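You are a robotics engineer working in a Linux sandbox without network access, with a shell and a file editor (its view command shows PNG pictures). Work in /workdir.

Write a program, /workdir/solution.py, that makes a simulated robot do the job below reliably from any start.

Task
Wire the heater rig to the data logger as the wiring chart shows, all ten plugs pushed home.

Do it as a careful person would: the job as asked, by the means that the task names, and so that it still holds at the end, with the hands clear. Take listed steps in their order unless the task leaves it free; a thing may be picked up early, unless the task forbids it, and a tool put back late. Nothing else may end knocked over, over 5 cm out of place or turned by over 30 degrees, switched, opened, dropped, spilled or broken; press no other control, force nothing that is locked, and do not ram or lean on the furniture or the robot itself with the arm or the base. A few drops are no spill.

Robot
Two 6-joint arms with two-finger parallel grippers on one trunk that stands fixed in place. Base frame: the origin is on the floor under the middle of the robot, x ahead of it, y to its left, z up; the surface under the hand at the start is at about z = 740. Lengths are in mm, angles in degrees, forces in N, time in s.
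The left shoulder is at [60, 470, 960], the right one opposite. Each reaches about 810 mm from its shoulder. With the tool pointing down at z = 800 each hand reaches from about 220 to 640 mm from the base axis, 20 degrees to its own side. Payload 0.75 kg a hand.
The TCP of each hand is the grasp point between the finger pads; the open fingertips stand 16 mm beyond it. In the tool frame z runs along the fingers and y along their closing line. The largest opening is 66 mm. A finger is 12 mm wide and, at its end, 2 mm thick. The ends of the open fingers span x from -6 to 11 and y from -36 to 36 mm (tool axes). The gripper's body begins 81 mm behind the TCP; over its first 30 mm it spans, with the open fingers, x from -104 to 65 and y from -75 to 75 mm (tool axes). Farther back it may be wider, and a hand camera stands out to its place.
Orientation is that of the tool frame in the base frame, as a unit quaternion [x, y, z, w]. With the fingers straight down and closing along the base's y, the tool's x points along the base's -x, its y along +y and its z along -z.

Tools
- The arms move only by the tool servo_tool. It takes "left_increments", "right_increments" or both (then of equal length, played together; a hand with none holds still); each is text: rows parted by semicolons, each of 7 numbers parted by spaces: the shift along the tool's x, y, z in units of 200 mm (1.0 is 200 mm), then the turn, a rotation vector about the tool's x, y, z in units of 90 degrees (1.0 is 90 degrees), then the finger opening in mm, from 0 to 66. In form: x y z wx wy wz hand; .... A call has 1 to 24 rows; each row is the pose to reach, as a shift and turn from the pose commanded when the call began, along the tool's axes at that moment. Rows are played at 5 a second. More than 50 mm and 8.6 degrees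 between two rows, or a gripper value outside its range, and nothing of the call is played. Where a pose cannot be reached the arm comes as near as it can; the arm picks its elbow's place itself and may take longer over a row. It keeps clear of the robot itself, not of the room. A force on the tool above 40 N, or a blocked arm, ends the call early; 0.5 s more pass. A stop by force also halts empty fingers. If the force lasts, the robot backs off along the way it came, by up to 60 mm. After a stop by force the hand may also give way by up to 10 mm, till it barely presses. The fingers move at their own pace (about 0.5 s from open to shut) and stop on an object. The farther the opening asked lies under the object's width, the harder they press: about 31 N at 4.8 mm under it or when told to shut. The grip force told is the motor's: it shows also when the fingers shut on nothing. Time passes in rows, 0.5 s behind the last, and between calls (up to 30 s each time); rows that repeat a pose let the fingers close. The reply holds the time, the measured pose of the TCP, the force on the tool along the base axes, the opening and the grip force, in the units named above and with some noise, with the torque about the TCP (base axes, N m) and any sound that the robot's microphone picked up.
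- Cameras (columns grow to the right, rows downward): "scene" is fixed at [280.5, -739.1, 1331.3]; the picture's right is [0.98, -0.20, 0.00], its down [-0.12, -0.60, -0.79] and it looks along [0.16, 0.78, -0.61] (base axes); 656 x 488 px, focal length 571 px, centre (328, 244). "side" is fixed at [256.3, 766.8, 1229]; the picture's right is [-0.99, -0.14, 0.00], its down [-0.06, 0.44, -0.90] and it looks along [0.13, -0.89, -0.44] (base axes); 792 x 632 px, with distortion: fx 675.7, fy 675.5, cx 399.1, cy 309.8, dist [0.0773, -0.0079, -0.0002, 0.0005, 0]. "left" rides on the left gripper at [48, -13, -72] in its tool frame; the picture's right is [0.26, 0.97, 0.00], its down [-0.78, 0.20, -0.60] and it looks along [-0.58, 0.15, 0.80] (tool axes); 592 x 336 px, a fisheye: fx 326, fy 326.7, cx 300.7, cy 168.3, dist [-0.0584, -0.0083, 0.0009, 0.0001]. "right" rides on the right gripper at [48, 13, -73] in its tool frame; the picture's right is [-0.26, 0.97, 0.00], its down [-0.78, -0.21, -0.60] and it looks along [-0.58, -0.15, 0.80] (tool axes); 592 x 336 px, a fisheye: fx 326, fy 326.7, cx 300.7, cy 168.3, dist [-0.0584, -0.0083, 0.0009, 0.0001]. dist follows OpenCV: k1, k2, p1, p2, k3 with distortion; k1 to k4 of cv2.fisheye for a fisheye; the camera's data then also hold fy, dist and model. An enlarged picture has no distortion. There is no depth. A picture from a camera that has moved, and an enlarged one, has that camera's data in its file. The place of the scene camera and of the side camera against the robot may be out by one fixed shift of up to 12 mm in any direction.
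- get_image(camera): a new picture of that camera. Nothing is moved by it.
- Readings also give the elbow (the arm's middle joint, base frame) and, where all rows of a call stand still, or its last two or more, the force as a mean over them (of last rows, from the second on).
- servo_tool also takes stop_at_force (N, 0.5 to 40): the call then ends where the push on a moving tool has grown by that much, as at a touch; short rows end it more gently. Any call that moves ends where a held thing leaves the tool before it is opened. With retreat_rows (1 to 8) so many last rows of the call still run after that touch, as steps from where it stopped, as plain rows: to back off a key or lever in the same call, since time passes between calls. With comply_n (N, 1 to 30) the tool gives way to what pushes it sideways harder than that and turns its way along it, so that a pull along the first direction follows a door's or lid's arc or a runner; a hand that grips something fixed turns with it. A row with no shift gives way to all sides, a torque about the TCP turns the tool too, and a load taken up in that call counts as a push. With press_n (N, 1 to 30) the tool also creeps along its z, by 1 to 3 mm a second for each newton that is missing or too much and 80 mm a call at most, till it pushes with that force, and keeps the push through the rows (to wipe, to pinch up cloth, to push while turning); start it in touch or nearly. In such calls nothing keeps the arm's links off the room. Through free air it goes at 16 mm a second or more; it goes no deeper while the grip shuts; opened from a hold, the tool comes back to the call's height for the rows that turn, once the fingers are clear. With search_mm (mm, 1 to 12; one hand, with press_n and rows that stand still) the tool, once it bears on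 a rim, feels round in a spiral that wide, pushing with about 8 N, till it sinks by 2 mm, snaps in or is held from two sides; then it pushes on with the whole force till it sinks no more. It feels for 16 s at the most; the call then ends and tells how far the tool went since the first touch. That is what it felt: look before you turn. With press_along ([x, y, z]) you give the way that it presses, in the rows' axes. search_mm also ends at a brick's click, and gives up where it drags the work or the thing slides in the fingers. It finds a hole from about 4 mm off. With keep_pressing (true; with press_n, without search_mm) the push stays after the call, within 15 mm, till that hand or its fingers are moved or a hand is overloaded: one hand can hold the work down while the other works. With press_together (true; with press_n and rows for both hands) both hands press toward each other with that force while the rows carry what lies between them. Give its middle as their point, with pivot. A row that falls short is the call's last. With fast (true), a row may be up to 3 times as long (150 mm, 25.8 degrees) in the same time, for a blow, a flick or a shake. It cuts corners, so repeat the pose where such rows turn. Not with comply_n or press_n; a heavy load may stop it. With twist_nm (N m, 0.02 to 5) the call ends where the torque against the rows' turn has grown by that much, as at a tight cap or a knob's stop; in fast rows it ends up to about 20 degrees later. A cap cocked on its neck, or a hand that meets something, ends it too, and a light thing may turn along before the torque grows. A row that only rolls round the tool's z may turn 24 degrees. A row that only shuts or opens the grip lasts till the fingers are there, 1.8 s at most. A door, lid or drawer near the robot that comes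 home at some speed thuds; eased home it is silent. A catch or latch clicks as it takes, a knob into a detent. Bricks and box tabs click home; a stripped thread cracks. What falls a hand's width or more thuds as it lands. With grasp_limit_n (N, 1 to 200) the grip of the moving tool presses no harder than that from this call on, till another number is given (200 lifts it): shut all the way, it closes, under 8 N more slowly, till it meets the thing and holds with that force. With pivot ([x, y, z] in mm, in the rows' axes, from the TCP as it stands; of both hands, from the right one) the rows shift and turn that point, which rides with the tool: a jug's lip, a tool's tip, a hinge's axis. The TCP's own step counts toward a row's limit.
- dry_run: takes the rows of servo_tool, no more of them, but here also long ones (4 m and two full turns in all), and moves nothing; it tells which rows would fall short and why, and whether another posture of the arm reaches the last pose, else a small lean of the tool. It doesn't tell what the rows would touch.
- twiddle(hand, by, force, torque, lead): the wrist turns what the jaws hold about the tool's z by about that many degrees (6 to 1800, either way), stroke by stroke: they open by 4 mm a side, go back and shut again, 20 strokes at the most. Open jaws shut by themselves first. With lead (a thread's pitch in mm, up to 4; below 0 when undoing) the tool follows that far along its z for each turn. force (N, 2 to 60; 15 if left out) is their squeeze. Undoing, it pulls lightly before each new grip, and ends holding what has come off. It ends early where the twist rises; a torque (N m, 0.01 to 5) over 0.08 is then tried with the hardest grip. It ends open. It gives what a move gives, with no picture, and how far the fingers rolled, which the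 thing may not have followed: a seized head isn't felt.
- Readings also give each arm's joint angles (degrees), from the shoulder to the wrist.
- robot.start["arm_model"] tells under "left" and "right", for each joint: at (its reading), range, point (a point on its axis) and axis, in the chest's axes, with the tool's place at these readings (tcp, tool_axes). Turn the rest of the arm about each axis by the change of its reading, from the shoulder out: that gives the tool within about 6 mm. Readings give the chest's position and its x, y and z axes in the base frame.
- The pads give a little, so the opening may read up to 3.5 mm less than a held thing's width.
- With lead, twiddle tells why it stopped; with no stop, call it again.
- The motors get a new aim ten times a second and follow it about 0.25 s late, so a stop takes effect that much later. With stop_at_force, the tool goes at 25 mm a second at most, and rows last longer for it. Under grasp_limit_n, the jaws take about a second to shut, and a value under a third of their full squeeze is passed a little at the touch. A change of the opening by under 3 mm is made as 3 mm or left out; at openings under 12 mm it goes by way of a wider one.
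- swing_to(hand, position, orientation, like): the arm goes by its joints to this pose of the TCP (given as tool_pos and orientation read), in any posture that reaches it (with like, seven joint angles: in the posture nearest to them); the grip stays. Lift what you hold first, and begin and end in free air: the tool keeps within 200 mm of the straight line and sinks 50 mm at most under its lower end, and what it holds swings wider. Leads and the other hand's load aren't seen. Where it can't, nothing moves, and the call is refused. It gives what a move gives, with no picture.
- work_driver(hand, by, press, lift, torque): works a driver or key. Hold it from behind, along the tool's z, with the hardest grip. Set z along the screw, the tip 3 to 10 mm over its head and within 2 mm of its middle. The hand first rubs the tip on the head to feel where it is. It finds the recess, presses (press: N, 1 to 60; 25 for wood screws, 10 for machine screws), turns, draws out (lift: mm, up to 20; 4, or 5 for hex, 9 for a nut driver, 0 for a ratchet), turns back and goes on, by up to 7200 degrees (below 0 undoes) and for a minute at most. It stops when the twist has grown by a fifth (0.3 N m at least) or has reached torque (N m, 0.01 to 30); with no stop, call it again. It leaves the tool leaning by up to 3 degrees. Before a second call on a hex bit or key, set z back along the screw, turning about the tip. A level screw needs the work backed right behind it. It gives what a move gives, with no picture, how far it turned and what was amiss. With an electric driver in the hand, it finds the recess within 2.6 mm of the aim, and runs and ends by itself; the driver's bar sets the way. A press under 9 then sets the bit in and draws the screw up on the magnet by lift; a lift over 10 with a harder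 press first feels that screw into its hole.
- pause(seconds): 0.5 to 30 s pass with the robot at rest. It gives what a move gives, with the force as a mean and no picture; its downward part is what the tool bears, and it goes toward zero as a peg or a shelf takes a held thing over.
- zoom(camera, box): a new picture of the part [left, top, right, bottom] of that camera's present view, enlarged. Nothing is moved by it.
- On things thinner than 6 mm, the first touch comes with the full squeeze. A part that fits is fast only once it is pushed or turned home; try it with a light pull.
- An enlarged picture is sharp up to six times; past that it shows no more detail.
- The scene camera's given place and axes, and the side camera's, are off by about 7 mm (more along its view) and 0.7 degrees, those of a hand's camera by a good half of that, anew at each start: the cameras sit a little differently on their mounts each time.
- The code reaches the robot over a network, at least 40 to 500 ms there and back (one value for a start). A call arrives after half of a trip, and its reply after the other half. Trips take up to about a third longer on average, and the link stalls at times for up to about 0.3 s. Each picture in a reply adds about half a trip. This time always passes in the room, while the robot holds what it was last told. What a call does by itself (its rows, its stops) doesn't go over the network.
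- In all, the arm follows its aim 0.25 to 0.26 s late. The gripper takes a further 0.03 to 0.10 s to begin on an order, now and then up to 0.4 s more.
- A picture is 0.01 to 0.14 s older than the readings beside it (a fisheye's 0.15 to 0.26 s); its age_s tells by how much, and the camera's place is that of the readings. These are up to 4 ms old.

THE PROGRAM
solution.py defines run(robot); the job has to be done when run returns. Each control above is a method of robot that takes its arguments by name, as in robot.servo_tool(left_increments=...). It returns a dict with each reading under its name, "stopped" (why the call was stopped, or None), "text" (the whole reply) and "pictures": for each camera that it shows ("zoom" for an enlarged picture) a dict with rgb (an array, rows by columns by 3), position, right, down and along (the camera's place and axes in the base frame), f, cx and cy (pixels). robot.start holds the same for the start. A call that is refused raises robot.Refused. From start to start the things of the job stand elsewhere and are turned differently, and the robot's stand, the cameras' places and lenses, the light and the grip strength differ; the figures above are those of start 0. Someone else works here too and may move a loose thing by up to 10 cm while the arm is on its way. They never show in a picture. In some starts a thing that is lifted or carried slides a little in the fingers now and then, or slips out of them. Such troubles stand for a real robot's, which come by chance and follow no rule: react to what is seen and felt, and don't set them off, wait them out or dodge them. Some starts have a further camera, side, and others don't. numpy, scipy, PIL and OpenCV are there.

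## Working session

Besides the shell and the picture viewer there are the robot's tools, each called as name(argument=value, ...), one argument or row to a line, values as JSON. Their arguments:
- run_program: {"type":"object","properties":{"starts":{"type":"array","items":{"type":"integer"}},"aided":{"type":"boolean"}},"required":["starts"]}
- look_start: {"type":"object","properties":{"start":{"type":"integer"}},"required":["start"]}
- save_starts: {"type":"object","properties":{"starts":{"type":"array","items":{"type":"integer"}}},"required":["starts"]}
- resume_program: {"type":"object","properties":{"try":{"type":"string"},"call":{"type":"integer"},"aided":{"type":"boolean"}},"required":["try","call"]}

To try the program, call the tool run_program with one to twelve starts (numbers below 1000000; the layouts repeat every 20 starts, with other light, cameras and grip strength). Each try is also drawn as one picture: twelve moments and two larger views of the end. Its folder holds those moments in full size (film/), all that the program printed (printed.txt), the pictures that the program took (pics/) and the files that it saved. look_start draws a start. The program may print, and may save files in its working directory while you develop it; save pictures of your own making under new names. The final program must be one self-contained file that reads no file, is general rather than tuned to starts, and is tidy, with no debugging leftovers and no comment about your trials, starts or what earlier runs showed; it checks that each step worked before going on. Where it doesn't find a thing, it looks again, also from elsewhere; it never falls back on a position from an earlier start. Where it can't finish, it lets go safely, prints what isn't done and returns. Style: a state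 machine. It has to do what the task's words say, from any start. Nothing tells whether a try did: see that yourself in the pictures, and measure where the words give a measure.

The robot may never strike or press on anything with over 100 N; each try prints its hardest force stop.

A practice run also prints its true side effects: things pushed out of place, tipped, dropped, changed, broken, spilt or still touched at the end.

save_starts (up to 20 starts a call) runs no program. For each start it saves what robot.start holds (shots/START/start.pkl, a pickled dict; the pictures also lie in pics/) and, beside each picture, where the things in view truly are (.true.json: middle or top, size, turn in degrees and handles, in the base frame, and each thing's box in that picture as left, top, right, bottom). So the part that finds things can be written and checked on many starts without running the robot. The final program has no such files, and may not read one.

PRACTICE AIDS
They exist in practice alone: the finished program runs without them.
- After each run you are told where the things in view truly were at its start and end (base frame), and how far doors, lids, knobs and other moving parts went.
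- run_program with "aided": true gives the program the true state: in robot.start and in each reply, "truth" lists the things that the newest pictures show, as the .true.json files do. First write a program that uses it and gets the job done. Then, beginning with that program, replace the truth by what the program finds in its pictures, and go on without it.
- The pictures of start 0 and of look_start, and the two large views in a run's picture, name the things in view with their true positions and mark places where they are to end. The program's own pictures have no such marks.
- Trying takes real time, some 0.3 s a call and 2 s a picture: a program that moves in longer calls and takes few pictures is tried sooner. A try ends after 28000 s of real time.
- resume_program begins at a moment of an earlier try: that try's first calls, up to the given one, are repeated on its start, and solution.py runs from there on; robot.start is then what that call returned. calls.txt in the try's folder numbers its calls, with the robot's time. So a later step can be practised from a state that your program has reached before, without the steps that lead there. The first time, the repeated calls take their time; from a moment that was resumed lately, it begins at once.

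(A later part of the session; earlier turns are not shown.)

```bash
        found.append(Lying(kind, shape, *best_fit(picture, shape, guesses, 3, (5, 3, 2, 1), (6, 6, 4, 8, 8, 15))))
        if found[0].share > 0.75:
            break
    best = max(found, key=lambda plug: plug.share)
    whole = best.share > 0.5 and in_view(picture, apply(best.pose, best.shape.outline)).mean() > 0.8
    return best if whole else None


def merged(plugs):
    """One of each set of sightings of the same plug, the best first."""
    kept = []
    for plug in sorted(plugs, key=lambda plug: -plug.share):
        if all(norm((plug.middle - other.middle)[:2]) > 0.5 * plug.kind.width + 7 for other in kept):
            kept.append(plug)
    return kept


def find_plugs(picture, kind):
    """The plugs of one kind that a picture shows."""
    return merged(filter(None, (plug_at(picture, kind, pixel) for pixel in thick_spots(picture, kind))))


def clutter(picture, plug):
    """A function that tells for points whether a cable or another plug shows there (1), or nothing can be seen."""
    coloured = np.any([picture.cues[..., cue] > level for cue, level in COLOUR_LEVEL.items()], 0)
    own = cover(picture, [apply(plug.pose, plug.shape.corners)], 2)
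    image = np.where(picture.hidden, 0.2, coloured & ~own).astype(np.float32)

    def at(points):
        pixels = picture.project(np.reshape(points, (1, -1, 3)))
        return np.where(picture.inside(pixels), sample(image, pixels), 0.2)[0]

    return at
E
cat > src/j_bench.py <<'E'


# ---------------------------------------------------------------- keeping clear of things

@functools.lru_cache(maxsize=None)
def hand_points(gap):
    """Points on the outside of the gripper, in the tool frame."""
    points = []
    for side in (1, -1):
        for back in (0, 8, 16, 25, 35, 45, 57, 75, 95):
            flare = min(back, 57)
            points += [(x, side * (gap / 2 + 1.8 + 0.46 * flare), FINGER_LENGTH - back)
                       for x in (-1.8 - 0.2 * flare, 8.2 + 0.2 * flare)]
    points += itertools.product((-27, 0, 27), (-75, -50, -25, 0, 25, 50, 75), (-81, -110))
    points += itertools.product((-104, -78, -52), (-25, 0, 25), (-81, -125))
    points += itertools.product((45, 66), (-25, 0, 25), (-66, -110))
    points += itertools.product((-35, 35), (-45, 45), (-140, -170, -200, -240))
    return np.array(points, float)


class Block:
    """A box-shaped obstacle between two corners in some frame."""

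    def __init__(self, pose, low, high):
        self.into, self.low, self.high = inv(pose), np.asarray(low, float), np.asarray(high, float)

    @staticmethod
    def around(pose, shape):
        return Block(pose, shape.outline.min(0), shape.outline.max(0))

    def distance(self, points):
        """The least distance from these points; below zero if one lies within."""
        local = apply(self.into, points)
        beyond = np.maximum(self.low - local, local - self.high)
        return (norm(np.maximum(beyond, 0)) + np.minimum(beyond.max(1), 0)).min()


def clearance(blocks, points):
    return min((block.distance(points) for block in blocks), default=np.inf)


def plan_way(hand, goal, blocks, load=(), step=26.0):
    """Three routes, up, across and down, that take the hand and its load to the goal clear of the blocks."""
    points = np.concatenate([hand_points(round(max(hand.gap, hand.opening))), np.reshape(load, (-1, 3))])
    start = hand.pose
    least = min(12.0, clearance(blocks, apply(start, points)) - 1.5, clearance(blocks, apply(goal, points)) - 1.5)
    low = min(start[2, 3], goal[2, 3])
    for rise, back in ((0, 0), (0, 40), (40, 0), (40, 50), (0, 90), (90, 0), (90, 60), (150, 0), (150, 70)):
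        stops = [shift(-back * (pose[2, 3] < 900), 0, max(0.0, low + rise - pose[2, 3])) @ pose
                 for pose in (start, goal)]
        routes, near = [], hand.joints
        try:
            for pose in (*stops, goal):
                routes.append(hand.route(pose, step, near))
                near = routes[-1][-1]
        except Trouble:
            continue
        poses = (hand.chain.forward(joints + hand.offsets)[0] for route in routes for joints in route)
        if all(clearance(blocks, apply(pose, points)) > least for pose in poses):
            return routes
    raise Trouble(f"the {hand.name} hand has no clear way to {np.round(goal[:3, 3])}")


def follow_ways(ways):
    """Plays the planned routes of one hand or both, leaving out those that go nowhere."""
    for leg in range(3):
        routes = {hand: way[leg] for hand, way in ways.items() if np.abs(way[leg][-1] - hand.joints).max() > 1.5
                  or leg == 1}
        if routes and (leg == 1 or any(len(route) > 1 for route in routes.values())):
            play(routes)


# ---------------------------------------------------------------- ways to take hold of a plug

BOOT_WIDTH = 7.0


class Grip:
    """A way to take a lying plug. Only a firm one will do for plugging in; the others serve to move it."""

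    def __init__(self, along, tilt, lean, margin, height, firm):
        self.along, self.tilt, self.lean, self.margin, self.height, self.firm = along, tilt, lean, margin, height, firm
        self.by_boot = along > 34

    def width(self, plug):
        return BOOT_WIDTH if self.by_boot else plug.shape.width

    def opening(self, plug):
        return self.width(plug) + 2 * self.margin

    def base(self, plug):
        """The level frame at the point of the plug's axis that is gripped."""
        yaw, pitch, _ = angles(plug.pose)
        return frame(apply(plug.pose, [-self.along, 0, 0]), yaw, np.clip(pitch, -15, 15))

    def place(self, plug):
        """The tool's pose, and by how much the bench keeps the fingertips from their full depth."""
        base = self.base(plug) @ frame(roll=self.lean)
        tool = base @ shift(z=-3) @ hand_pose([0, 0, 0], 0, self.tilt) @ shift(-3.2, 0, -FINGER_LENGTH)
        floor = np.clip(apply(plug.pose, plug.shape.corners)[:, 2].min(), TABLE_Z - 3, TABLE_Z + 2)
        tips = apply(tool, [(x, y * (self.opening(plug) / 2 + 1), FINGER_LENGTH) for x in (-1.8, 8.2) for y in (-1, 1)])
        short = max(0.0, floor + self.height - tips[:, 2].min()) / base[2, 2]
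        return shift(*short * base[:3, 2]) @ tool, short

    def footprints(self, plug):
        """Points on the bench that each finger sweeps as it comes down and closes."""
        across = self.width(plug) / 2 + np.linspace(1.0, self.margin + 4, 6)
        return [apply(self.base(plug), [(x, side * y, -2) for x in np.arange(-8, 9, 2) for y in across])
                for side in (1, -1)]

    def held(self, plug):
        """Where the plug will be in the tool's frame once the pads have lined it up."""
        tool = self.place(plug)[0]
        return inv(tool) @ plug.pose if self.by_boot else lined_up(inv(tool) @ plug.pose, plug.shape)

    def cost(self, plug, busy):
        """How poor this grip is, or None if the fingers would not get hold."""
        short, skew = self.place(plug)[1], abs(self.lean - angles(plug.pose)[2])
        if short > (2.2 if self.by_boot else 3.8 if self.firm else 6.0) or skew > 27 and not self.by_boot:
            return None
        crowd = sum(np.sqrt(busy(points).mean()) for points in self.footprints(plug))
        cost = crowd * (4.0 if self.height < 4 else 1.5) + 0.25 * short + 0.02 * skew + 0.15 * (5.5 - self.margin)
        if self.firm:
            return cost + 0.06 * abs(self.along - 21) + 0.04 * abs(self.tilt - 25)
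        return cost + 3.5 + 0.8 * self.by_boot + 0.01 * abs(self.tilt - 15)


def lined_up(in_hand, shape):
    """A plug's pose in the tool's frame, set square and midway between the pads."""
    ahead = unit(in_hand[:3, 0] * [1, 0, 1])
    pose = np.eye(4)
    pose[:3, :3] = np.c_[ahead, [0, 1, 0], np.cross(ahead, [0, 1, 0])]
    pose[:3, 3] = apply(in_hand, shape.middle) * [1, 0, 1] - pose[:3, :3] @ shape.middle
    return pose


def both_ways(*values):
    return sorted({sign * value for value in values for sign in (1, -1)})


GRIPS = ([Grip(*way, True) for way in itertools.product((21, 16, 26, 11), (25, 18, 11), both_ways(0, 6, 11, 16),
                                                        (5.5, 3.5), (1.4, 4.6))]
         + [Grip(*way, False) for way in itertools.product((17, 27, 8), (15, 0, -15), both_ways(0, 10, 17, 23),
                                                           (4.0,), (1.0, 4.6))]
         + [Grip(42.5 - tilt / 12, tilt, lean, 4.0, 0.5, False)
            for tilt in (15, 0, -10) for lean in both_ways(0, 10, 18, 24, 28, 32)])
E
cat > src/k_job.py <<'E'


# ---------------------------------------------------------------- the job

WIRING = (("BASE", "CH 2"), ("FIN", "CH 3"), ("AIR", "CH 1"), ("HEATER", "24 V"), ("FAN", "TACHO"))
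LEAD_LENGTH = 500.0
CABLE_LENGTH = 445.0
PUSHES = (9, 17, 23, 28, 32)
SETBACKS_PER_LEAD = 12


class End:
    """One plug of a lead, with its socket and the hand that brings it there."""

    def __init__(self, hand, panel, label):
        self.hand, self.panel, self.label = hand, panel, label
        self.index = panel.labels.index(label)
        self.kind = panel.shapes[self.index]
        self.plug = None
        self.in_hand = None
        self.home = False
        self.face, self.roll = panel.pose, 0.0
        self.poor_grips = []

    @property
    def held(self):
        return self.in_hand is not None

    @property
    def seat(self):
        """The plug's pose when it is home."""
        return self.face @ self.panel.socket(self.index) @ frame(roll=self.roll)

    def tool_at(self, depth, y=0.0, z=0.0):
        """The tool's pose at which the tips of the pins are so deep in the socket."""
        way = self.face[:3, :3] @ [depth - self.kind.pin_length, y, z]
        return shift(*way) @ self.seat @ inv(self.in_hand)

    def tips(self):
        """Where the tips of the pins are from the mouth of the socket."""
        tips = apply(self.hand.pose @ self.in_hand, [self.kind.pin_length, 0, 0])
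        return apply(inv(self.face @ self.panel.socket(self.index)), tips)

    def overhangs(self, plug):
        """Whether this plug, once home, would keep the fingers from one that lies on the bench."""
        x, y, _ = apply(inv(self.face @ self.panel.socket(self.index)), plug.middle)
        return -78 < x < 10 and abs(y) < 65


class Lead:
    def __init__(self, ends):
        self.ends, self.kind = ends, ends[0].kind
        self.setbacks = 0

    def __str__(self):
        return " to ".join(end.label for end in self.ends)

    @property
    def done(self):
        return all(end.home for end in self.ends)

    def other(self, end):
        return self.ends[1 - self.ends.index(end)]

    def crowds(self, plug):
        """How near the loop that this lead will make comes to a plug on the bench, from 0 to 1."""
        a, b = (apply(end.seat, [-44, 0, 0])[:2] for end in self.ends)
        half = norm(b - a) / 2
        depth = np.sqrt(2 * (CABLE_LENGTH / np.pi) ** 2 - half ** 2)
        turn = np.linspace(0, np.pi, 40)[:, None]
        loop = (a + b) / 2 + (b - a) / 2 * np.cos(turn) - [depth, 0] * np.sin(turn)
        return np.exp(-(norm(loop - plug.middle[:2]).min() / 40) ** 2)


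class Job:
    """The state machine. Each state is a method that does one step and returns the next state."""

    def __init__(self, robot):
        self.robot = robot
        self.hands = [Hand(robot, "left"), Hand(robot, "right")]
        self.panels = {}
        self.leads, self.lead, self.end = [], None, None
        self.loose = {}
        self.setbacks = 0
        self.inspections = 0

    def run(self):
        state = self.calibrate
        while state:
            try:
                state = state()
            except (Trouble, self.robot.Refused) as trouble:
                print(f"{state.__name__}: {trouble}")
                self.setbacks += 1
                state = None if state == self.finish else self.recover

    # ------------------------------------------------------------ states

    def calibrate(self):
        """Finds both boxes, and how the cameras and joints really stand."""
        play({hand: hand.route(shift(z=max(0, 960 - hand.pose[2, 3])) @ hand.pose, 26) for hand in self.hands})
        play({hand: hand.route(rest_pose(hand), 26) for hand in self.hands})
        for hand in self.hands:
            self.calibrate_camera(hand)
        self.find_panels()
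        views = [view for hand in self.hands for view in self.view_panels(hand)]
        if calibrate_arms(self.hands, list(self.panels.values()), views) > 1.5:
            raise Trouble("the views of the boxes do not agree")
        for view in sorted(views, key=lambda view: norm(view.sockets - view.eye).mean()):
            view.learn_lettering()
        self.leads = [Lead([End(hand, panel, next(label for label in pair if label in panel.labels))
                            for hand, panel in self.panels.items()]) for pair in WIRING]
        return self.survey

    def survey(self):
        """Finds the plugs of the leads that are still to be connected."""
        self.lead = None
        waiting = [lead for lead in self.leads if not lead.done and lead.setbacks < SETBACKS_PER_LEAD]
        if not waiting:
            return self.inspect
        for hand in self.hands:
            counts = {kind: sum(lead.kind is kind and not end.home for lead in self.leads for end in lead.ends
                                if end.hand is hand) for kind in SHAPES}
            self.loose[hand] = self.search(hand, counts, self.loose.get(hand, []))
        return self.choose

    def choose(self):
        """Takes the lead that will be least in the way of the others; first has plugs moved from under its sockets."""
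        options = []
        for lead in self.leads:
            if lead.done or lead.setbacks >= SETBACKS_PER_LEAD:
                continue
            for end in lead.ends:
                across = [plug for plug in self.loose[lead.other(end).hand] if plug.kind is lead.kind]
                for plug in self.loose[end.hand]:
                    if plug.kind is lead.kind and across:
                        mate = min(across, key=lambda other: abs(norm(other.middle - plug.middle) - LEAD_LENGTH))
                        rest = [other for hand in self.hands for other in self.loose[hand] if other not in (plug, mate)]
                        under = [other for other in rest if any(e.overhangs(other) for e in lead.ends)]
                        room = clearance(self.blocks(), plug.middle[None])
                        cost = 2 * len(under) + sum(lead.crowds(other) for other in rest) + min(room, 200) / 100
                        options.append((cost, lead, end, plug, under))
        if not options:
            raise Trouble("no whole lead was found")
        _, self.lead, self.end, plug, under = min(options, key=lambda option: option[0])
        if under and self.lead.setbacks < 3:
            self.move_aside(under[0])
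            return self.survey
        print(f"connecting {self.lead}")
        self.lead.ends.sort(key=lambda end: end is not self.end)
        self.claim(self.end, plug)
        return self.fetch

    def proceed(self):
        """Decides on the next step for the lead in hand."""
        held = [end for end in self.lead.ends if end.held]
        loose = [end for end in self.lead.ends if not end.held and not end.home]
        if not held and not loose:
            return self.survey
        if held and (not loose or held[0].tips()[0] > -90 and abs(held[0].tips()[1]) < 60):
            return self.carry
        self.end = loose[0]
        return self.fetch if self.end.plug else self.pair

    def fetch(self):
        """Picks a plug up, or moves it to where it can be gripped well."""
        end = self.end
        picture = self.look_again(end)
        if end.plug.middle[2] > TABLE_Z + 28 and self.depth_in_socket(end, end.plug.pose) > 3:
            return self.reseat
        upright = end.kind is not THERMOCOUPLE or end.plug.shows_mark(picture)
        busy = clutter(picture, end.plug)
        grip = self.choose_grip(end.hand, end.plug, busy, end if upright else None)
        try:
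            self.take(end.hand, end.plug, grip, busy)
        except Trouble:
            end.poor_grips.append(grip)
            raise
        if not grip.firm:
            self.set_down(end.hand, end.plug, grip, busy)
            self.lead.setbacks += 0.5
            return self.proceed
        end.in_hand = grip.held(end.plug)
        self.locate_held(end, self.look_at_held(end), 2.0)
        return self.proceed

    def pair(self):
        """Finds the other end of the lead in hand; among several of one kind, by which one follows a tug."""
        end, first = self.end, self.lead.other(self.end)
        before = self.search_kind(end)
        for _ in range(6):
            if len(before) == 1 == self.count_loose(end):
                self.claim(end, before[0])
                return self.proceed
            if not first.held:
                raise Trouble("the lead is not in hand")
            grip = first.hand.pose
            away = unit((grip[:3, 3] - np.mean([plug.middle for plug in before], 0)) * [1, 1, 0])
            self.go(first.hand, shift(*35 * away) @ grip, first, 8.0)
            after = self.search_kind(end)
            moves = sorted(((norm((new.middle - old.middle)[:2]), (new.middle - old.middle) @ away, new)
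                            for old, new in matched(before, after)), key=lambda item: -item[0])
            distance, followed, plug = moves[0]
            taut = abs(norm(plug.middle - first.hand.pose[:3, 3]) - LEAD_LENGTH) < 45
            if taut and 12 < followed <= distance < 50 and all(other[0] < 0.45 * followed for other in moves[1:]):
                self.claim(end, plug)
                self.go(first.hand, shift(*-25 * away) @ first.hand.pose, first, 8.0)
                return self.proceed
            before = after
        raise Trouble("no plug followed the tug")

    def carry(self):
        """Brings the held plugs in front of their sockets, both at once so that the cable stays slack."""
        held = [end for end in self.lead.ends if end.held]
        lifts = {}
        for end in held:
            end.roll = self.choose_roll(end, end.in_hand)
            if end.roll is None:
                end.roll = 0.0
                self.put_back(end)
                return self.proceed
            plug = end.hand.pose @ end.in_hand
            lifts[end.hand] = shift(0, -12 * end.hand.side, max(0.0, end.seat[2, 3] + 22 - plug[2, 3])) @ end.hand.pose
        if any(end.tips()[2] < 10 for end in held):
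            play({hand: hand.route(pose, 12.0) for hand, pose in lifts.items()})
        follow_ways({end.hand: plan_way(end.hand, end.tool_at(-55, 25 * end.hand.side * (end is not held[0]), 22),
                                        self.blocks(), apply(end.in_hand, end.kind.outline), 16.0) for end in held})
        self.end = held[0]
        return self.insert

    def insert(self):
        """Steers the pins into the socket by sight, until a light push shows that they have entered."""
        end = self.end
        for y, z in ((0, 0), (0, 0), (0, 1.2), (0, -1.2), (1.2, 0), (-1.2, 0)):
            for depth, rise in ((-30, 6), (-14, 0), (-7, 0), (-2.5, 0)):
                if depth > -30 or end.tips()[0] < -35:
                    move(end.hand, end.tool_at(depth, y, z + rise), 8.0 if depth < -10 else 4.0)
                    self.sight(end)
            if norm(end.tips()[1:] - [y, z]) < 2.2:
                move(end.hand, end.tool_at(1.5, y, z), 2.0, in_touch=True)
                self.press(end, PUSHES[0])
                if end.tips()[0] > 3.5 and norm(end.tips()[1:]) < 2:
                    return self.push
            move(end.hand, shift(*-8 * end.face[:3, 0]) @ end.hand.pose, 2.0, in_touch=True)
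            move(end.hand, end.tool_at(-22), 5.0)
        raise Trouble(f"the plug did not enter {end.label}")

    def push(self):
        """Pushes ever harder until the plug is home, then lets go."""
        end = self.end
        for force in PUSHES[1:]:
            snapped = self.press(end, force)
            if end.tips()[0] > end.kind.pin_length - (1.5 if snapped else 0.5):
                end.home = True
                break
        print(f"{end.label}: pins {end.tips()[0]:.1f} of {end.kind.pin_length} mm in at {force} N, snap: {snapped}")
        play({end.hand: [end.hand.joints] * 3}, in_touch=True)
        self.let_go(end)
        if not end.home:
            self.lead.setbacks += 2
        return self.proceed if self.lead.setbacks < SETBACKS_PER_LEAD else self.recover

    def reseat(self):
        """Takes a new, deep hold of a plug that hangs in its socket."""
        end = self.end
        end.roll = self.choose_roll(end, inv(shift(-24, 0, 9) @ hand_pose([0, 0, 0], 0, 25))) or 0.0
        grip = Grip(20, 25, angles(end.plug.pose)[2], 4.5, 0, True)
        self.take(end.hand, end.plug, grip, None)
        end.in_hand, end.roll = grip.held(end.plug), grip.lean
        self.sight(end)
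        return self.push

    def inspect(self):
        """Looks at every socket from above; a plug that is not home is taken up again."""
        self.inspections += 1
        for lead in self.leads:
            for end in lead.ends:
                if end.home:
                    end.home = self.is_home(end)
                    if not end.home and self.inspections < 5:
                        print(f"{end.label} is not home")
                        self.lead = lead
                        return self.proceed
        return self.finish

    def recover(self):
        """After a setback: finds out what the hands still hold, gets clear, and goes on if there is hope."""
        reply = self.robot.pause(seconds=0.8)
        for hand in self.hands:
            hand.note(reply)
        if self.setbacks > 40:
            return self.finish
        ends = self.lead.ends if self.lead else []
        for end in ends:
            if end.held and end.hand.gap < end.plug.shape.width - 4:
                end.plug.pose, end.in_hand = end.hand.pose @ end.in_hand, None
            elif end.held and end.tips()[0] > 3:
                self.let_go(end)
            elif end.held and end.tips()[0] > -20 and norm(end.tips()[1:]) < 20:
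                move(end.hand, end.tool_at(-30, 0, 5), 5.0)
        for hand in self.hands:
            if not any(end.held and end.hand is hand for end in ends):
                self.withdraw(hand)
        if not self.leads:
            return self.calibrate if self.setbacks < 4 else self.finish
        if not self.lead:
            return self.survey
        self.lead.setbacks += 1
        if self.lead.setbacks < SETBACKS_PER_LEAD and any(end.plug for end in ends):
            return self.proceed
        for end in ends:
            if end.held:
                self.put_back(end)
        return self.survey

    def finish(self):
        """Leaves the hands empty and clear, and tells what is not done."""
        undone = [str(lead) for lead in self.leads if not lead.done] if self.leads else ["all the leads"]
        print("not connected: " + ", ".join(undone) if undone else "all ten plugs are home")
        for end in self.lead.ends if self.lead else []:
            if end.held:
                self.put_back(end)
        for hand in self.hands:
            self.withdraw(hand)
        return None

    # ------------------------------------------------------------ getting about

    def blocks(self):
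        """The boxes and the plugs in them."""
        blocks = [Block(panel.pose, *corners) for panel in self.panels.values() for corners in panel.blocks]
        return blocks + [Block.around(end.seat, end.kind) for lead in self.leads for end in lead.ends if end.home]

    def obstacles(self, hand):
        """The fixed things and the other hand."""
        other = self.hands[1 - self.hands.index(hand)].pose
        return self.blocks() + [Block(other, (-115, -90, -260), (80, 90, -60)), Block(other, (-25, -65, -60), (25, 65, 20))]

    def go(self, hand, goal, end=None, step=26.0):
        """Takes a hand, and the plug that it holds, to a pose by a clear way."""
        load = apply(end.in_hand, end.kind.outline) if end else ()
        follow_ways({hand: plan_way(hand, goal, self.obstacles(hand), load, step)})

    def withdraw(self, hand):
        """Lifts an empty hand out of the work and rests it at its own side."""
        if hand.pose[2, 3] < 860:
            if hand.opening == 0:
                set_opening(hand, max(hand.gap + 8, 14))
            self.back_out(hand, 30.0, 6.0)
            self.back_out(hand, 60.0, 20.0)
        self.go(hand, rest_pose(hand))
        if hand.opening < FULL_OPENING:
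            set_opening(hand, FULL_OPENING)

    def back_out(self, hand, distance, step):
        """Raises the hand within the plane of its pads, and away from the boxes once it is above the plugs."""
        pose = hand.pose
        up = unit(UP - pose[:3, 1] * pose[2, 1])
        move(hand, shift(*distance * up - [0.4 * distance * (distance > 40), 0, 0]) @ pose, step)

    # ------------------------------------------------------------ calibrating

    def calibrate_camera(self, hand):
        for x, y, tilt in ((380, 330, -20), (330, 200, -25), (330, 330, -35), (300, 100, -20)):
            move(hand, hand_pose([x, y * hand.side, 930], 0, tilt), hold=2)
            if calibrate_mount(hand):
                return move(hand, rest_pose(hand))
        raise Trouble(f"the {hand.name} camera does not show the fingers clearly")

    def find_panels(self):
        """Finds each box by the colours of its sockets, and gives it to the hand on its side."""
        sightings = {panel: [] for panel in make_panels()}
        for x, y, tilt in ((350, 140, 15), (300, 60, 10), (330, 260, 20)):
            for hand in self.hands:
                move(hand, hand_pose([x, y * hand.side - 25, 920], 0, tilt), hold=2)
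                picture = hand.look()
                for panel, found in sightings.items():
                    found.append(panel.find(picture, picture.hidden))
                move(hand, rest_pose(hand))
            pairs = [pair for pair in itertools.product(*sightings.values())
                     if min(share for _, share in pair) > 0.55 and abs(pair[0][0][1, 3] - pair[1][0][1, 3]) > 200]
            if pairs:
                for panel, (pose, _) in zip(sightings, max(pairs, key=lambda pair: pair[0][1] + pair[1][1])):
                    panel.pose = frame(pose[:3, 3], angles(pose)[0])
                self.panels = dict(zip(self.hands, sorted(sightings, key=lambda panel: -panel.pose[1, 3])))
                return
        raise Trouble("the boxes were not found")

    def view_panels(self, hand):
        """Views of the hand's own box from several sides, and one of the other box."""
        own = self.panels[hand]
        other = next(panel for panel in self.panels.values() if panel is not own)
        views = []
        for panel, distance, yaw, tilt in ((own, 280, 0, -5), (own, 270, 25, 15), (own, 250, 0, 22),
                                           (own, 300, -35, 10), (other, 350, -50, 25)):
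            goal = view_pose(hand, panel.pose[:3, 3], distance, yaw * hand.side, tilt)
            if hand.reach(goal) is None:
                continue
            move(hand, goal, hold=2)
            picture = hand.look(panel.pose[:3, 3], 260)
            pose, share = panel.find(picture, picture.hidden)
            if share > 0.5 and norm(pose[:3, 3] - panel.pose[:3, 3]) < 60:
                pose = panel.track(picture, pose, 1, picture.hidden, (20, 20, 20, 10, 10, 10))[0]
                views.append(PanelView(hand, panel, picture, pose))
        move(hand, rest_pose(hand))
        if len(views) < 3:
            raise Trouble(f"the {own.name} was not seen from enough sides")
        return views

    # ------------------------------------------------------------ looking for plugs

    def look_down(self, hand, point, distance, field, turn=0):
        """A picture from as straight above a point as the hand gets, with the sockets and their plugs masked."""
        ways = [(90, -30), (60, -25), (90, -15), (30, -15), (0, -5), (-30, 10)]
        for yaw, tilt in ways[turn:] + ways[:turn]:
            goal = view_pose(hand, point, distance, yaw * hand.side, tilt)
            if hand.reach(goal, bend=20) is None or clearance(self.obstacles(hand), apply(goal, hand_points(66))) < 20:
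                continue
            hand.opening = FULL_OPENING
            self.go(hand, goal)
            return hand.look(point, field)
        return None

    def plugs_in(self, picture, kinds):
        """The loose plugs that a picture shows."""
        patches = [apply(panel.pose @ panel.socket(index), [(0, y, z) for y in (-15, 15) for z in (-10, 10)])
                   for panel in self.panels.values() for index in range(len(panel.shapes))]
        taken = [apply(end.seat, end.kind.corners) for lead in self.leads for end in lead.ends if end.home]
        picture.hidden = cover(picture, patches + taken, 2)
        limit = max(panel.pose[0, 3] for panel in self.panels.values()) + 85
        return [plug for kind in kinds for plug in find_plugs(picture, kind)
                if plug.middle[0] < limit and clearance(self.blocks(), plug.middle[None]) > 3]

    def search(self, hand, counts, hints):
        """Looks over the hand's side of the bench until so many plugs of each kind are found, or all is seen."""
        x, y = np.mean([panel.pose[:2, 3] for panel in self.panels.values()], 0)
        places = [(x - back, y + hand.side * out, 360, 0) for back in (75, 190) for out in (220, 370)]
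        places += [(x - back, y + hand.side * out, 300, turn) for back, turn in ((60, 0), (180, 0), (120, 3), (0, 3))
                   for out in (80, 200, 320, 440)]
        hints = [hint.middle[:2] for hint in hints if counts.get(hint.kind)]
        found = []

        def missing():
            return [kind for kind, count in counts.items() if sum(plug.kind is kind for plug in found) < count]

        while missing() and (hints or places):
            if hints:
                near = [hint for hint in hints if (np.abs(hint - hints[0]) < (130, 190)).all()]
                place = (*(np.min(near, 0) + np.max(near, 0)) / 2, 340, 0)
                hints = [hint for hint in hints[1:] if (np.abs(hint - place[:2]) > (70, 100)).any()]
            else:
                place = places.pop(0)
            picture = self.look_down(hand, np.array([*place[:2], TABLE_Z]), place[2], 1.05 * place[2], place[3])
            if picture:
                seen = [plug for plug in self.plugs_in(picture, missing())
                        if hand.side * (plug.middle[1] - y + 200 * plug.pose[1, 0]) > -20]
                found = [plug for kind in counts for plug in merged(p for p in found + seen if p.kind is kind)]
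        return [plug for kind, count in counts.items() for plug in [p for p in found if p.kind is kind][:count]]

    def count_loose(self, end):
        """How many plugs of this end's kind lie loose on its side."""
        return sum(other.hand is end.hand and other.kind is end.kind and not other.home and not other.held
                   for lead in self.leads for other in lead.ends)

    def search_kind(self, end):
        """Finds anew the loose plugs of this end's kind on its side."""
        known = [plug for plug in self.loose[end.hand] if plug.kind is end.kind]
        found = self.search(end.hand, {end.kind: self.count_loose(end)}, [end.plug] * bool(end.plug) + known)
        if not found:
            raise Trouble(f"no {end.kind.name} plug was found")
        self.loose[end.hand] = [plug for plug in self.loose[end.hand] if plug not in known] + found
        return found

    def claim(self, end, plug):
        end.plug, end.poor_grips = plug, []
        self.loose[end.hand].remove(plug)

    def look_again(self, end):
        """A near view of an end's plug; if that is not where it was, it is searched for."""
        for turn in (0, 0, 1, 3):
            picture = self.look_down(end.hand, end.plug.middle, 270, 230, turn)
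            if picture and self.seen_in_socket(end, picture):
                return picture
            seen = self.plugs_in(picture, [end.kind]) if picture else []
            others = [plug for plug in self.loose[end.hand] if plug.kind is end.kind]
            for plug in seen:
                away = norm((plug.middle - end.plug.middle)[:2])
                if away < 20 and all(norm(plug.middle - other.middle) > away for other in others):
                    end.plug = plug
                    return picture
            pairs = matched(others + [end.plug], self.search_kind(end))
            for old, new in pairs:
                if old is end.plug and len(pairs) > len(others):
                    self.loose[end.hand].remove(new)
                    end.plug = new
        raise Trouble(f"the plug for {end.label} was not found")

    def depth_in_socket(self, end, pose):
        """How deep the pins of a plug at this pose are in the socket; below zero if they are not in line with it."""
        tips = apply(inv(end.face @ end.panel.socket(end.index)) @ pose, [end.kind.pin_length, 0, 0])
        return tips[0] if norm(tips[1:]) < 5 else -1.0

    def seen_in_socket(self, end, picture):
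        """Whether a picture from above shows the plug in its socket; if so, its pose is kept."""
        if not in_view(picture, apply(end.seat, end.kind.outline)).all():
            return False
        guesses = [end.seat @ shift(-out) for out in (0, 3, 6, 9)]
        pose, share = best_fit(picture, end.kind, guesses, 2, (3, 2, 1), (4, 2, 1.5, 4, 3, 2))
        if share > 0.55:
            end.plug = Lying(end.kind, end.kind, pose, share)
        return share > 0.55

    def is_home(self, end):
        """Whether the plug's body is seen to sit against the box."""
        return True

    # ------------------------------------------------------------ handling plugs

    def choose_roll(self, end, in_hand):
        """The least roll about its axis with which the hand can push a plug home that it holds so, or None."""
        for roll in (0,) if end.kind is THERMOCOUPLE else (0, 10, 18, 26, 34):
            seat = end.face @ end.panel.socket(end.index) @ frame(roll=-roll * end.hand.side)
            tool = seat @ inv(in_hand)
            others = [block for block in self.blocks() if block.distance(apply(seat, [end.kind.middle])) > 0]
            if (end.hand.reach(tool, bend=40) is not None
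                    and clearance(others, apply(tool, hand_points(end.kind.width + 9))) > 2):
                return -roll * end.hand.side
        return None

    def choose_grip(self, hand, plug, busy, end):
        """The best grip that the hand can reach; a firm one only if it also serves to plug that end in."""
        neighbours = [Block.around(other.pose, other.shape) for other in self.loose[hand]
                      if 12 < norm(other.middle - plug.middle) < 120]
        obstacles, options = self.obstacles(hand), []
        for grip in GRIPS:
            cost = grip.cost(plug, busy) if end or not grip.firm else None
            if cost is not None:
                tried = end.poor_grips if end else []
                cost += sum(0.7 * grip.firm + 1.5 * (grip.along, grip.height).__eq__((poor.along, poor.height))
                            for poor in tried)
                options.append((cost, grip))
        best, rolls = (np.inf, None), {}
        for cost, grip in sorted(options, key=lambda option: option[0]):
            if cost >= best[0]:
                break
            tool = grip.place(plug)[0]
            points = apply(tool, hand_points(grip.opening(plug)))
            room = clearance(obstacles, points)
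            cost += 0.25 * max(0.0, 5 - room) + 0.7 * np.clip(2.5 - clearance(neighbours, points), 0, 6)
            if room < (2.0 if grip.firm else 0.0) or cost >= best[0] or hand.reach(tool, bend=25) is None:
                continue
            if grip.firm and (grip.along, grip.tilt) not in rolls:
                rolls[grip.along, grip.tilt] = self.choose_roll(end, grip.held(plug))
            if not grip.firm or rolls[grip.along, grip.tilt] is not None:
                best = cost, grip
        if best[1] is None:
            raise Trouble(f"the {plug.kind.name} plug lies where the fingers cannot get at it")
        print(f"grip {best[0]:.1f} {vars(best[1])}")
        return best[1]

    def take(self, hand, plug, grip, busy):
        """Comes down over a plug, checks its place from close by, grips it and, from the bench, lifts it."""
        def above(height):
            tool = grip.place(plug)[0]
            return shift(*height * unit(UP + unit(UP - tool[:3, 1] * tool[2, 1]))) @ tool

        hand.opening = grip.opening(plug)
        self.go(hand, above(45))
        move(hand, above(21), 8.0)
        for _ in range(3):
            picture = hand.look(plug.middle, 100)
            pose, share = plug.shape.fit(picture, plug.pose, (4, 3, 2, 1), hidden=picture.hidden, spread=(3, 3, 3, 4, 4, 3))
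            if share < 0.45:
                raise Trouble(f"the {plug.kind.name} plug is not where it was")
            plug.pose = pose
            if norm(difference(above(21), hand.pose)[:2]) < 3:
                break
            move(hand, above(20), 5.0)
        move(hand, above(10), 5.0)
        move(hand, above(0), 4.0, in_touch=True)
        error = difference(above(0), hand.pose)
        if abs(error[2]) > 1.2 and error[2] > -4:
            move(hand, shift(z=error[2]) @ above(0), 4.0, in_touch=True)
        print('down', error, difference(above(0), hand.pose)[:3], hand.force)
        set_opening(hand, 0)
        if not -3.5 - grip.by_boot < hand.gap - grip.width(plug) < 0.8 + 2 * (not grip.firm):
            raise Trouble(f"the fingers closed to {hand.gap:.1f} mm on the {plug.kind.name} plug")
        if busy is None:
            return
        ahead = np.arange(-grip.along + 6, plug.kind.pin_length, 2.0)
        if all(busy(apply(plug.pose, [(x, side * (plug.shape.width / 2 + 3), 3) for x in ahead])).max() > 0.6
               for side in (1, -1)):
            back = grip.along + plug.kind.pin_length + 4
            move(hand, shift(*4 * UP - back * unit(plug.pose[:3, 0] * [1, 1, 0])) @ hand.pose, 6.0)
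        self.back_out(hand, 24.0, 6.0)

    def set_down(self, hand, plug, grip, busy):
        """Lays a plug that the hand holds on a free spot nearby, within easy reach and clear of the sockets."""
        in_hand = grip.held(plug)
        ends = [end for lead in self.leads for end in lead.ends]
        anchors = [end.hand.pose[:3, 3] if end.held else end.seat[:3, 3]
                   for end in (self.lead.ends if self.lead else []) if end.held or end.home]
        yaw = angles(plug.pose)[0]
        spread = [(x, y, -4) for x in np.arange(-36, 12, 4) for y in np.arange(-24, 25, 4)]
        easy = Grip(21, 25, 0, 5.5, 1.4, True)
        options = []
        for x, y in itertools.product(np.arange(-130, 41, 10), np.arange(-60, 101, 10) * hand.side):
            pose = frame([*plug.pose[:2, 3] + (x, y), TABLE_Z + plug.shape.height / 2], yaw)
            spot = Lying(plug.kind, plug.shape, pose)
            slack = min((LEAD_LENGTH - 15 - norm(spot.middle - anchor) for anchor in anchors), default=50)
            if np.hypot(x, y) > 25 and not any(end.overhangs(spot) for end in ends):
                cost = 6 * busy(apply(pose, spread)).mean() + np.hypot(x, y) / 150 + max(0, -slack) / 10
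                options.append((cost, spot))
        for _, spot in sorted(options, key=lambda option: option[0]):
            tools = shift(z=2) @ spot.pose @ inv(in_hand), easy.place(spot)[0]
            if all(clearance(self.obstacles(hand), apply(tool, hand_points(36))) > 4
                   and hand.reach(tool, bend=35) is not None for tool in tools):
                self.go(hand, shift(z=20) @ tools[0], step=10.0)
                move(hand, tools[0], 5.0, in_touch=True)
                set_opening(hand, grip.opening(plug) + 2)
                self.back_out(hand, 30.0, 6.0)
                self.back_out(hand, 60.0, 20.0)
                plug.pose = spot.pose
                return
        raise Trouble(f"there is no free spot for the {plug.kind.name} plug")

    def move_aside(self, plug):
        """Moves a plug of another lead from under the sockets."""
        hand = next(hand for hand in self.hands if plug in self.loose[hand])
        self.lead.setbacks += 1
        picture = self.look_down(hand, plug.middle, 270, 230)
        for seen in self.plugs_in(picture, [plug.kind]) if picture else []:
            if norm(seen.middle - plug.middle) < 20:
                plug.pose, plug.shape = seen.pose, seen.shape
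                busy = clutter(picture, plug)
                grip = self.choose_grip(hand, plug, busy, None)
                self.take(hand, plug, grip, busy)
                self.set_down(hand, plug, grip, busy)
                return

    def put_back(self, end):
        """Lays the held plug on the bench, clear of the boxes."""
        hand = end.hand
        pose = hand.pose @ end.in_hand
        spot = frame([min(pose[0, 3], end.face[0, 3] - 85), pose[1, 3], TABLE_Z + 11], angles(pose)[0])
        tool = spot @ inv(end.in_hand)
        tool = shift(z=max(0.0, TABLE_Z + 4 - apply(tool, hand_points(30))[:, 2].min())) @ tool
        self.go(hand, shift(z=35) @ tool, end, 12.0)
        move(hand, tool, 6.0, in_touch=True)
        self.let_go(end)

    def let_go(self, end):
        end.plug.pose, end.in_hand = end.hand.pose @ end.in_hand, None
        self.withdraw(end.hand)

    def look_at_held(self, end):
        return end.hand.look(apply(end.hand.pose @ end.in_hand, [0, 0, 5]), 105)

    def locate_held(self, end, picture, doubt):
        """Measures where the plug sits in the fingers, searching more widely if it has slid."""
        tool, shape = end.hand.pose, end.plug.shape
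        if end.hand.gap < shape.width - 4:
            raise Trouble(f"the plug for {end.label} is no longer in the fingers")
        expected = lined_up(end.in_hand, shape)
        pose, share = shape.fit(picture, tool @ end.in_hand, (1 + doubt, 1.5, 1), hidden=picture.hidden,
                                prior=tool @ expected, spread=(doubt, 0.5, doubt, 1, 1 + 2 * doubt, 1))
        if share < 0.6:
            guesses = [tool @ expected @ frame([x - 20, 0, z], pitch=pitch) @ shift(20)
                       for x in range(-12, 13, 3) for z in range(-6, 7, 3) for pitch in range(-30, 31, 10)]
            wide = best_fit(picture, shape, guesses, 6, (3, 2, 1), (3, 0.5, 3, 1, 8, 1))
            pose, share = max((pose, share), wide, key=lambda fit: fit[1])
        if share < 0.45:
            raise Trouble(f"the plug for {end.label} is not seen in the fingers")
        end.in_hand = inv(tool) @ pose
        end.share = share

    def sight(self, end):
        """Measures the held plug and the face of the box in one picture."""
        picture = self.look_at_held(end)
        self.locate_held(end, picture, 0.7)
        bodies = [apply(end.hand.pose @ end.in_hand, end.plug.shape.outline)]
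        bodies += [apply(other.seat, other.kind.outline) for lead in self.leads for other in lead.ends if other.home]
        face, count = end.panel.track(picture, end.face, 3, cover(picture, bodies), (2, 3, 3, 0.5, 0.5, 0.5))
        if count > 18:
            end.face = face
        print(end.label, end.tips(), round(end.share, 2), count, end.hand.force)

    def press(self, end, force):
        """Pushes the plug along its axis with this force; tells whether it was heard to snap in."""
        depth = min(end.tips()[0] + 2.5, end.kind.pin_length + 0.5)
        reply = play({end.hand: end.hand.route(end.tool_at(depth), 0.6)}, 2, force * end.face[:3, 0], True)
        self.sight(end)
        return "heard" in reply["text"] and any(sound in reply["text"] for sound in ("snap", "click"))


def rest_pose(hand):
    return hand_pose([330, 330 * hand.side, 980], 30 * hand.side, 0)


def matched(before, after):
    """Pairs the plugs of two looks so that they have moved as little as possible."""
    distances = np.array([[norm((old.middle - new.middle)[:2]) for new in after] for old in before])
    return [(before[i], after[j]) for i, j in zip(*linear_sum_assignment(np.sqrt(distances + 3)))]


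def run(robot):
    Job(robot).run()
E
sed -i 's/from scipy.optimize import least_squares/from scipy.optimize import least_squares, linear_sum_assignment/' src/a_geom.py
cat > xdev.py <<'E'


import pickle, time, copy
np.set_printoptions(precision=1, suppress=True, linewidth=200)
_print = print
class Spy:
    def __init__(s, robot): s.r = robot; s.log = []; s.start = robot.start; s.Refused = robot.Refused
    def __getattr__(s, n):
        if n.startswith('__'): raise AttributeError(n)
        def f(**k):
            r = getattr(s.r, n)(**k); q = dict(r); q.pop('truth', None)
            if q.get('pictures'): q['pictures'] = {c: {a: b for a, b in p.items() if a != 'rgb'} for c, p in r['pictures'].items()}
            s.log.append((n, k, q))
            for l in r['text'].split('\n'):
                if n == 'servo_tool' and not l.startswith(('left_', 'right_', 'chest', 'clock', 'left joints', 'right joints')): print('  !', l[:200])
            return r
        return f
def run(robot):
    global print
    spy = Spy(robot); out = open('trace.txt', 'w'); t0 = time.time()
    def print(*a, **k): _print(len(spy.log), *a, **k, file=out, flush=True)
    job = Job(spy)
    for name in 'calibrate survey choose fetch pair carry insert push reseat inspect recover finish'.split():
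        def wrap_(f, name=name):
            def g():
                print('==', name, round(time.time() - t0), job.end.label if job.end else '')
                r = f()
                if name == 'survey':
                    for h in job.hands: print('  loose', [(p.kind.name[0], *p.middle.round().astype(int).tolist(), round(angles(p.pose)[0]), round(p.share, 2)) for p in job.loose.get(h, [])])
                return r
            g.__name__ = name; return g
        setattr(job, name, wrap_(getattr(job, name)))
    try: job.run()
    finally:
        pickle.dump((robot.start, spy.log), open('log.pkl', 'wb'))
        _print('home', sum(e.home for l in job.leads for e in l.ends), 'setbacks', job.setbacks, 'real s', round(time.time() - t0))
E
cat src/*.py xdev.py > solution.py; python3 -c "import solution"
```

```text
(no output)
```

run_program(
  starts=[0],
)

```text
start 0: the program ran to its end; ended at 1419 s after 857 calls; force stops 0; side effects: none; picture: runs/011_start0/film.png
truly, at the start (base frame, mm): thermocouple lead middle [314.0, -8.0, 742.0]; thermocouple plug middle [312.0, 242.0, 746.0], turned 0.0 degrees; thermocouple plug middle [315.0, -257.0, 746.0], turned -180.0 degrees; thermocouple lead middle [350.0, -82.0, 742.0]; thermocouple plug middle [358.0, 167.0, 746.0], turned 1.0 degrees; thermocouple plug middle [330.0, -330.0, 746.0], turned 175.0 degrees; thermocouple lead middle [395.0, 32.0, 742.0]; thermocouple plug middle [375.0, 280.0, 746.0], turned 4.0 degrees; thermocouple plug middle [412.0, -217.0, 746.0], turned -176.0 degrees; heater lead middle [438.0, -86.0, 743.0]; heater plug middle [491.0, 147.0, 746.0], turned -10.0 degrees; heater plug middle [425.0, -328.0, 746.0], turned 173.0 degrees; fan lead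 middle [459.0, 65.0, 742.0]; fan plug middle [450.0, 315.0, 746.0], turned 2.0 degrees; fan plug middle [471.0, -184.0, 746.0], turned -178.0 degrees
truly, at the end (base frame, mm): thermocouple lead middle [283.0, 0.0, 740.0]; thermocouple plug middle [312.0, 243.0, 746.0], turned 0.0 degrees; thermocouple plug middle [322.0, -203.0, 746.0], turned -119.0 degrees; thermocouple lead middle [398.0, 20.0, 756.0]; thermocouple plug middle [522.0, 120.0, 776.0], turned -90.0 degrees; thermocouple plug middle [522.0, -80.0, 776.0], turned -89.0 degrees; thermocouple lead middle [422.0, -4.0, 755.0]; thermocouple plug middle [522.0, 165.0, 776.0], turned -90.0 degrees; thermocouple plug middle [522.0, -170.0, 776.0], turned -90.0 degrees; heater lead middle [448.0, -80.0, 763.0]; heater plug middle [521.0, 75.0, 776.0], turned -90.0 degrees; heater plug middle [520.0, -260.0, 776.0], turned -91.0 degrees; fan lead middle [419.0, -64.0, 755.0]; fan plug middle [522.0, 30.0, 776.0], turned -91.0 degrees; fan plug middle [523.0, -215.0, 776.0], turned -90.0 degrees; antistatic foam pad middle [370.0, -720.0, 810.0]
home 7 setbacks 24 real s 1511
```

```bash
cd /workdir; wc src/*.py xdev.py; ls runs; ls runs/011_start0
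```

```text
  137   568  4520 src/a_geom.py
  132   759  6469 src/b_edges.py
   83   536  4700 src/c_plug.py
  121   767  6761 src/d_face.py
   52   280  2339 src/e_kin.py
   33   199  1498 src/f_fingers.py
  113   666  5406 src/g_find.py
  154   816  7247 src/h_hand.py
   78   413  3654 src/i_calib.py
  146   937  7050 src/j_bench.py
  707  4205 35902 src/k_job.py
   36   207  1851 xdev.py
 1792 10353 87397 total
002_start0
003_start0
003_start9
004_start0
005_start3
006_start0
006_start1
006_start2
006_start3
006_start4
006_start5
006_start6
006_start7
006_start8
006_start9
007_start7
007_start8
008_start7
008_start8
009_start0
010_start0
011_start0
calls.txt
film
film.png
log.pkl
pics
printed.txt
solution.py
trace.txt
```

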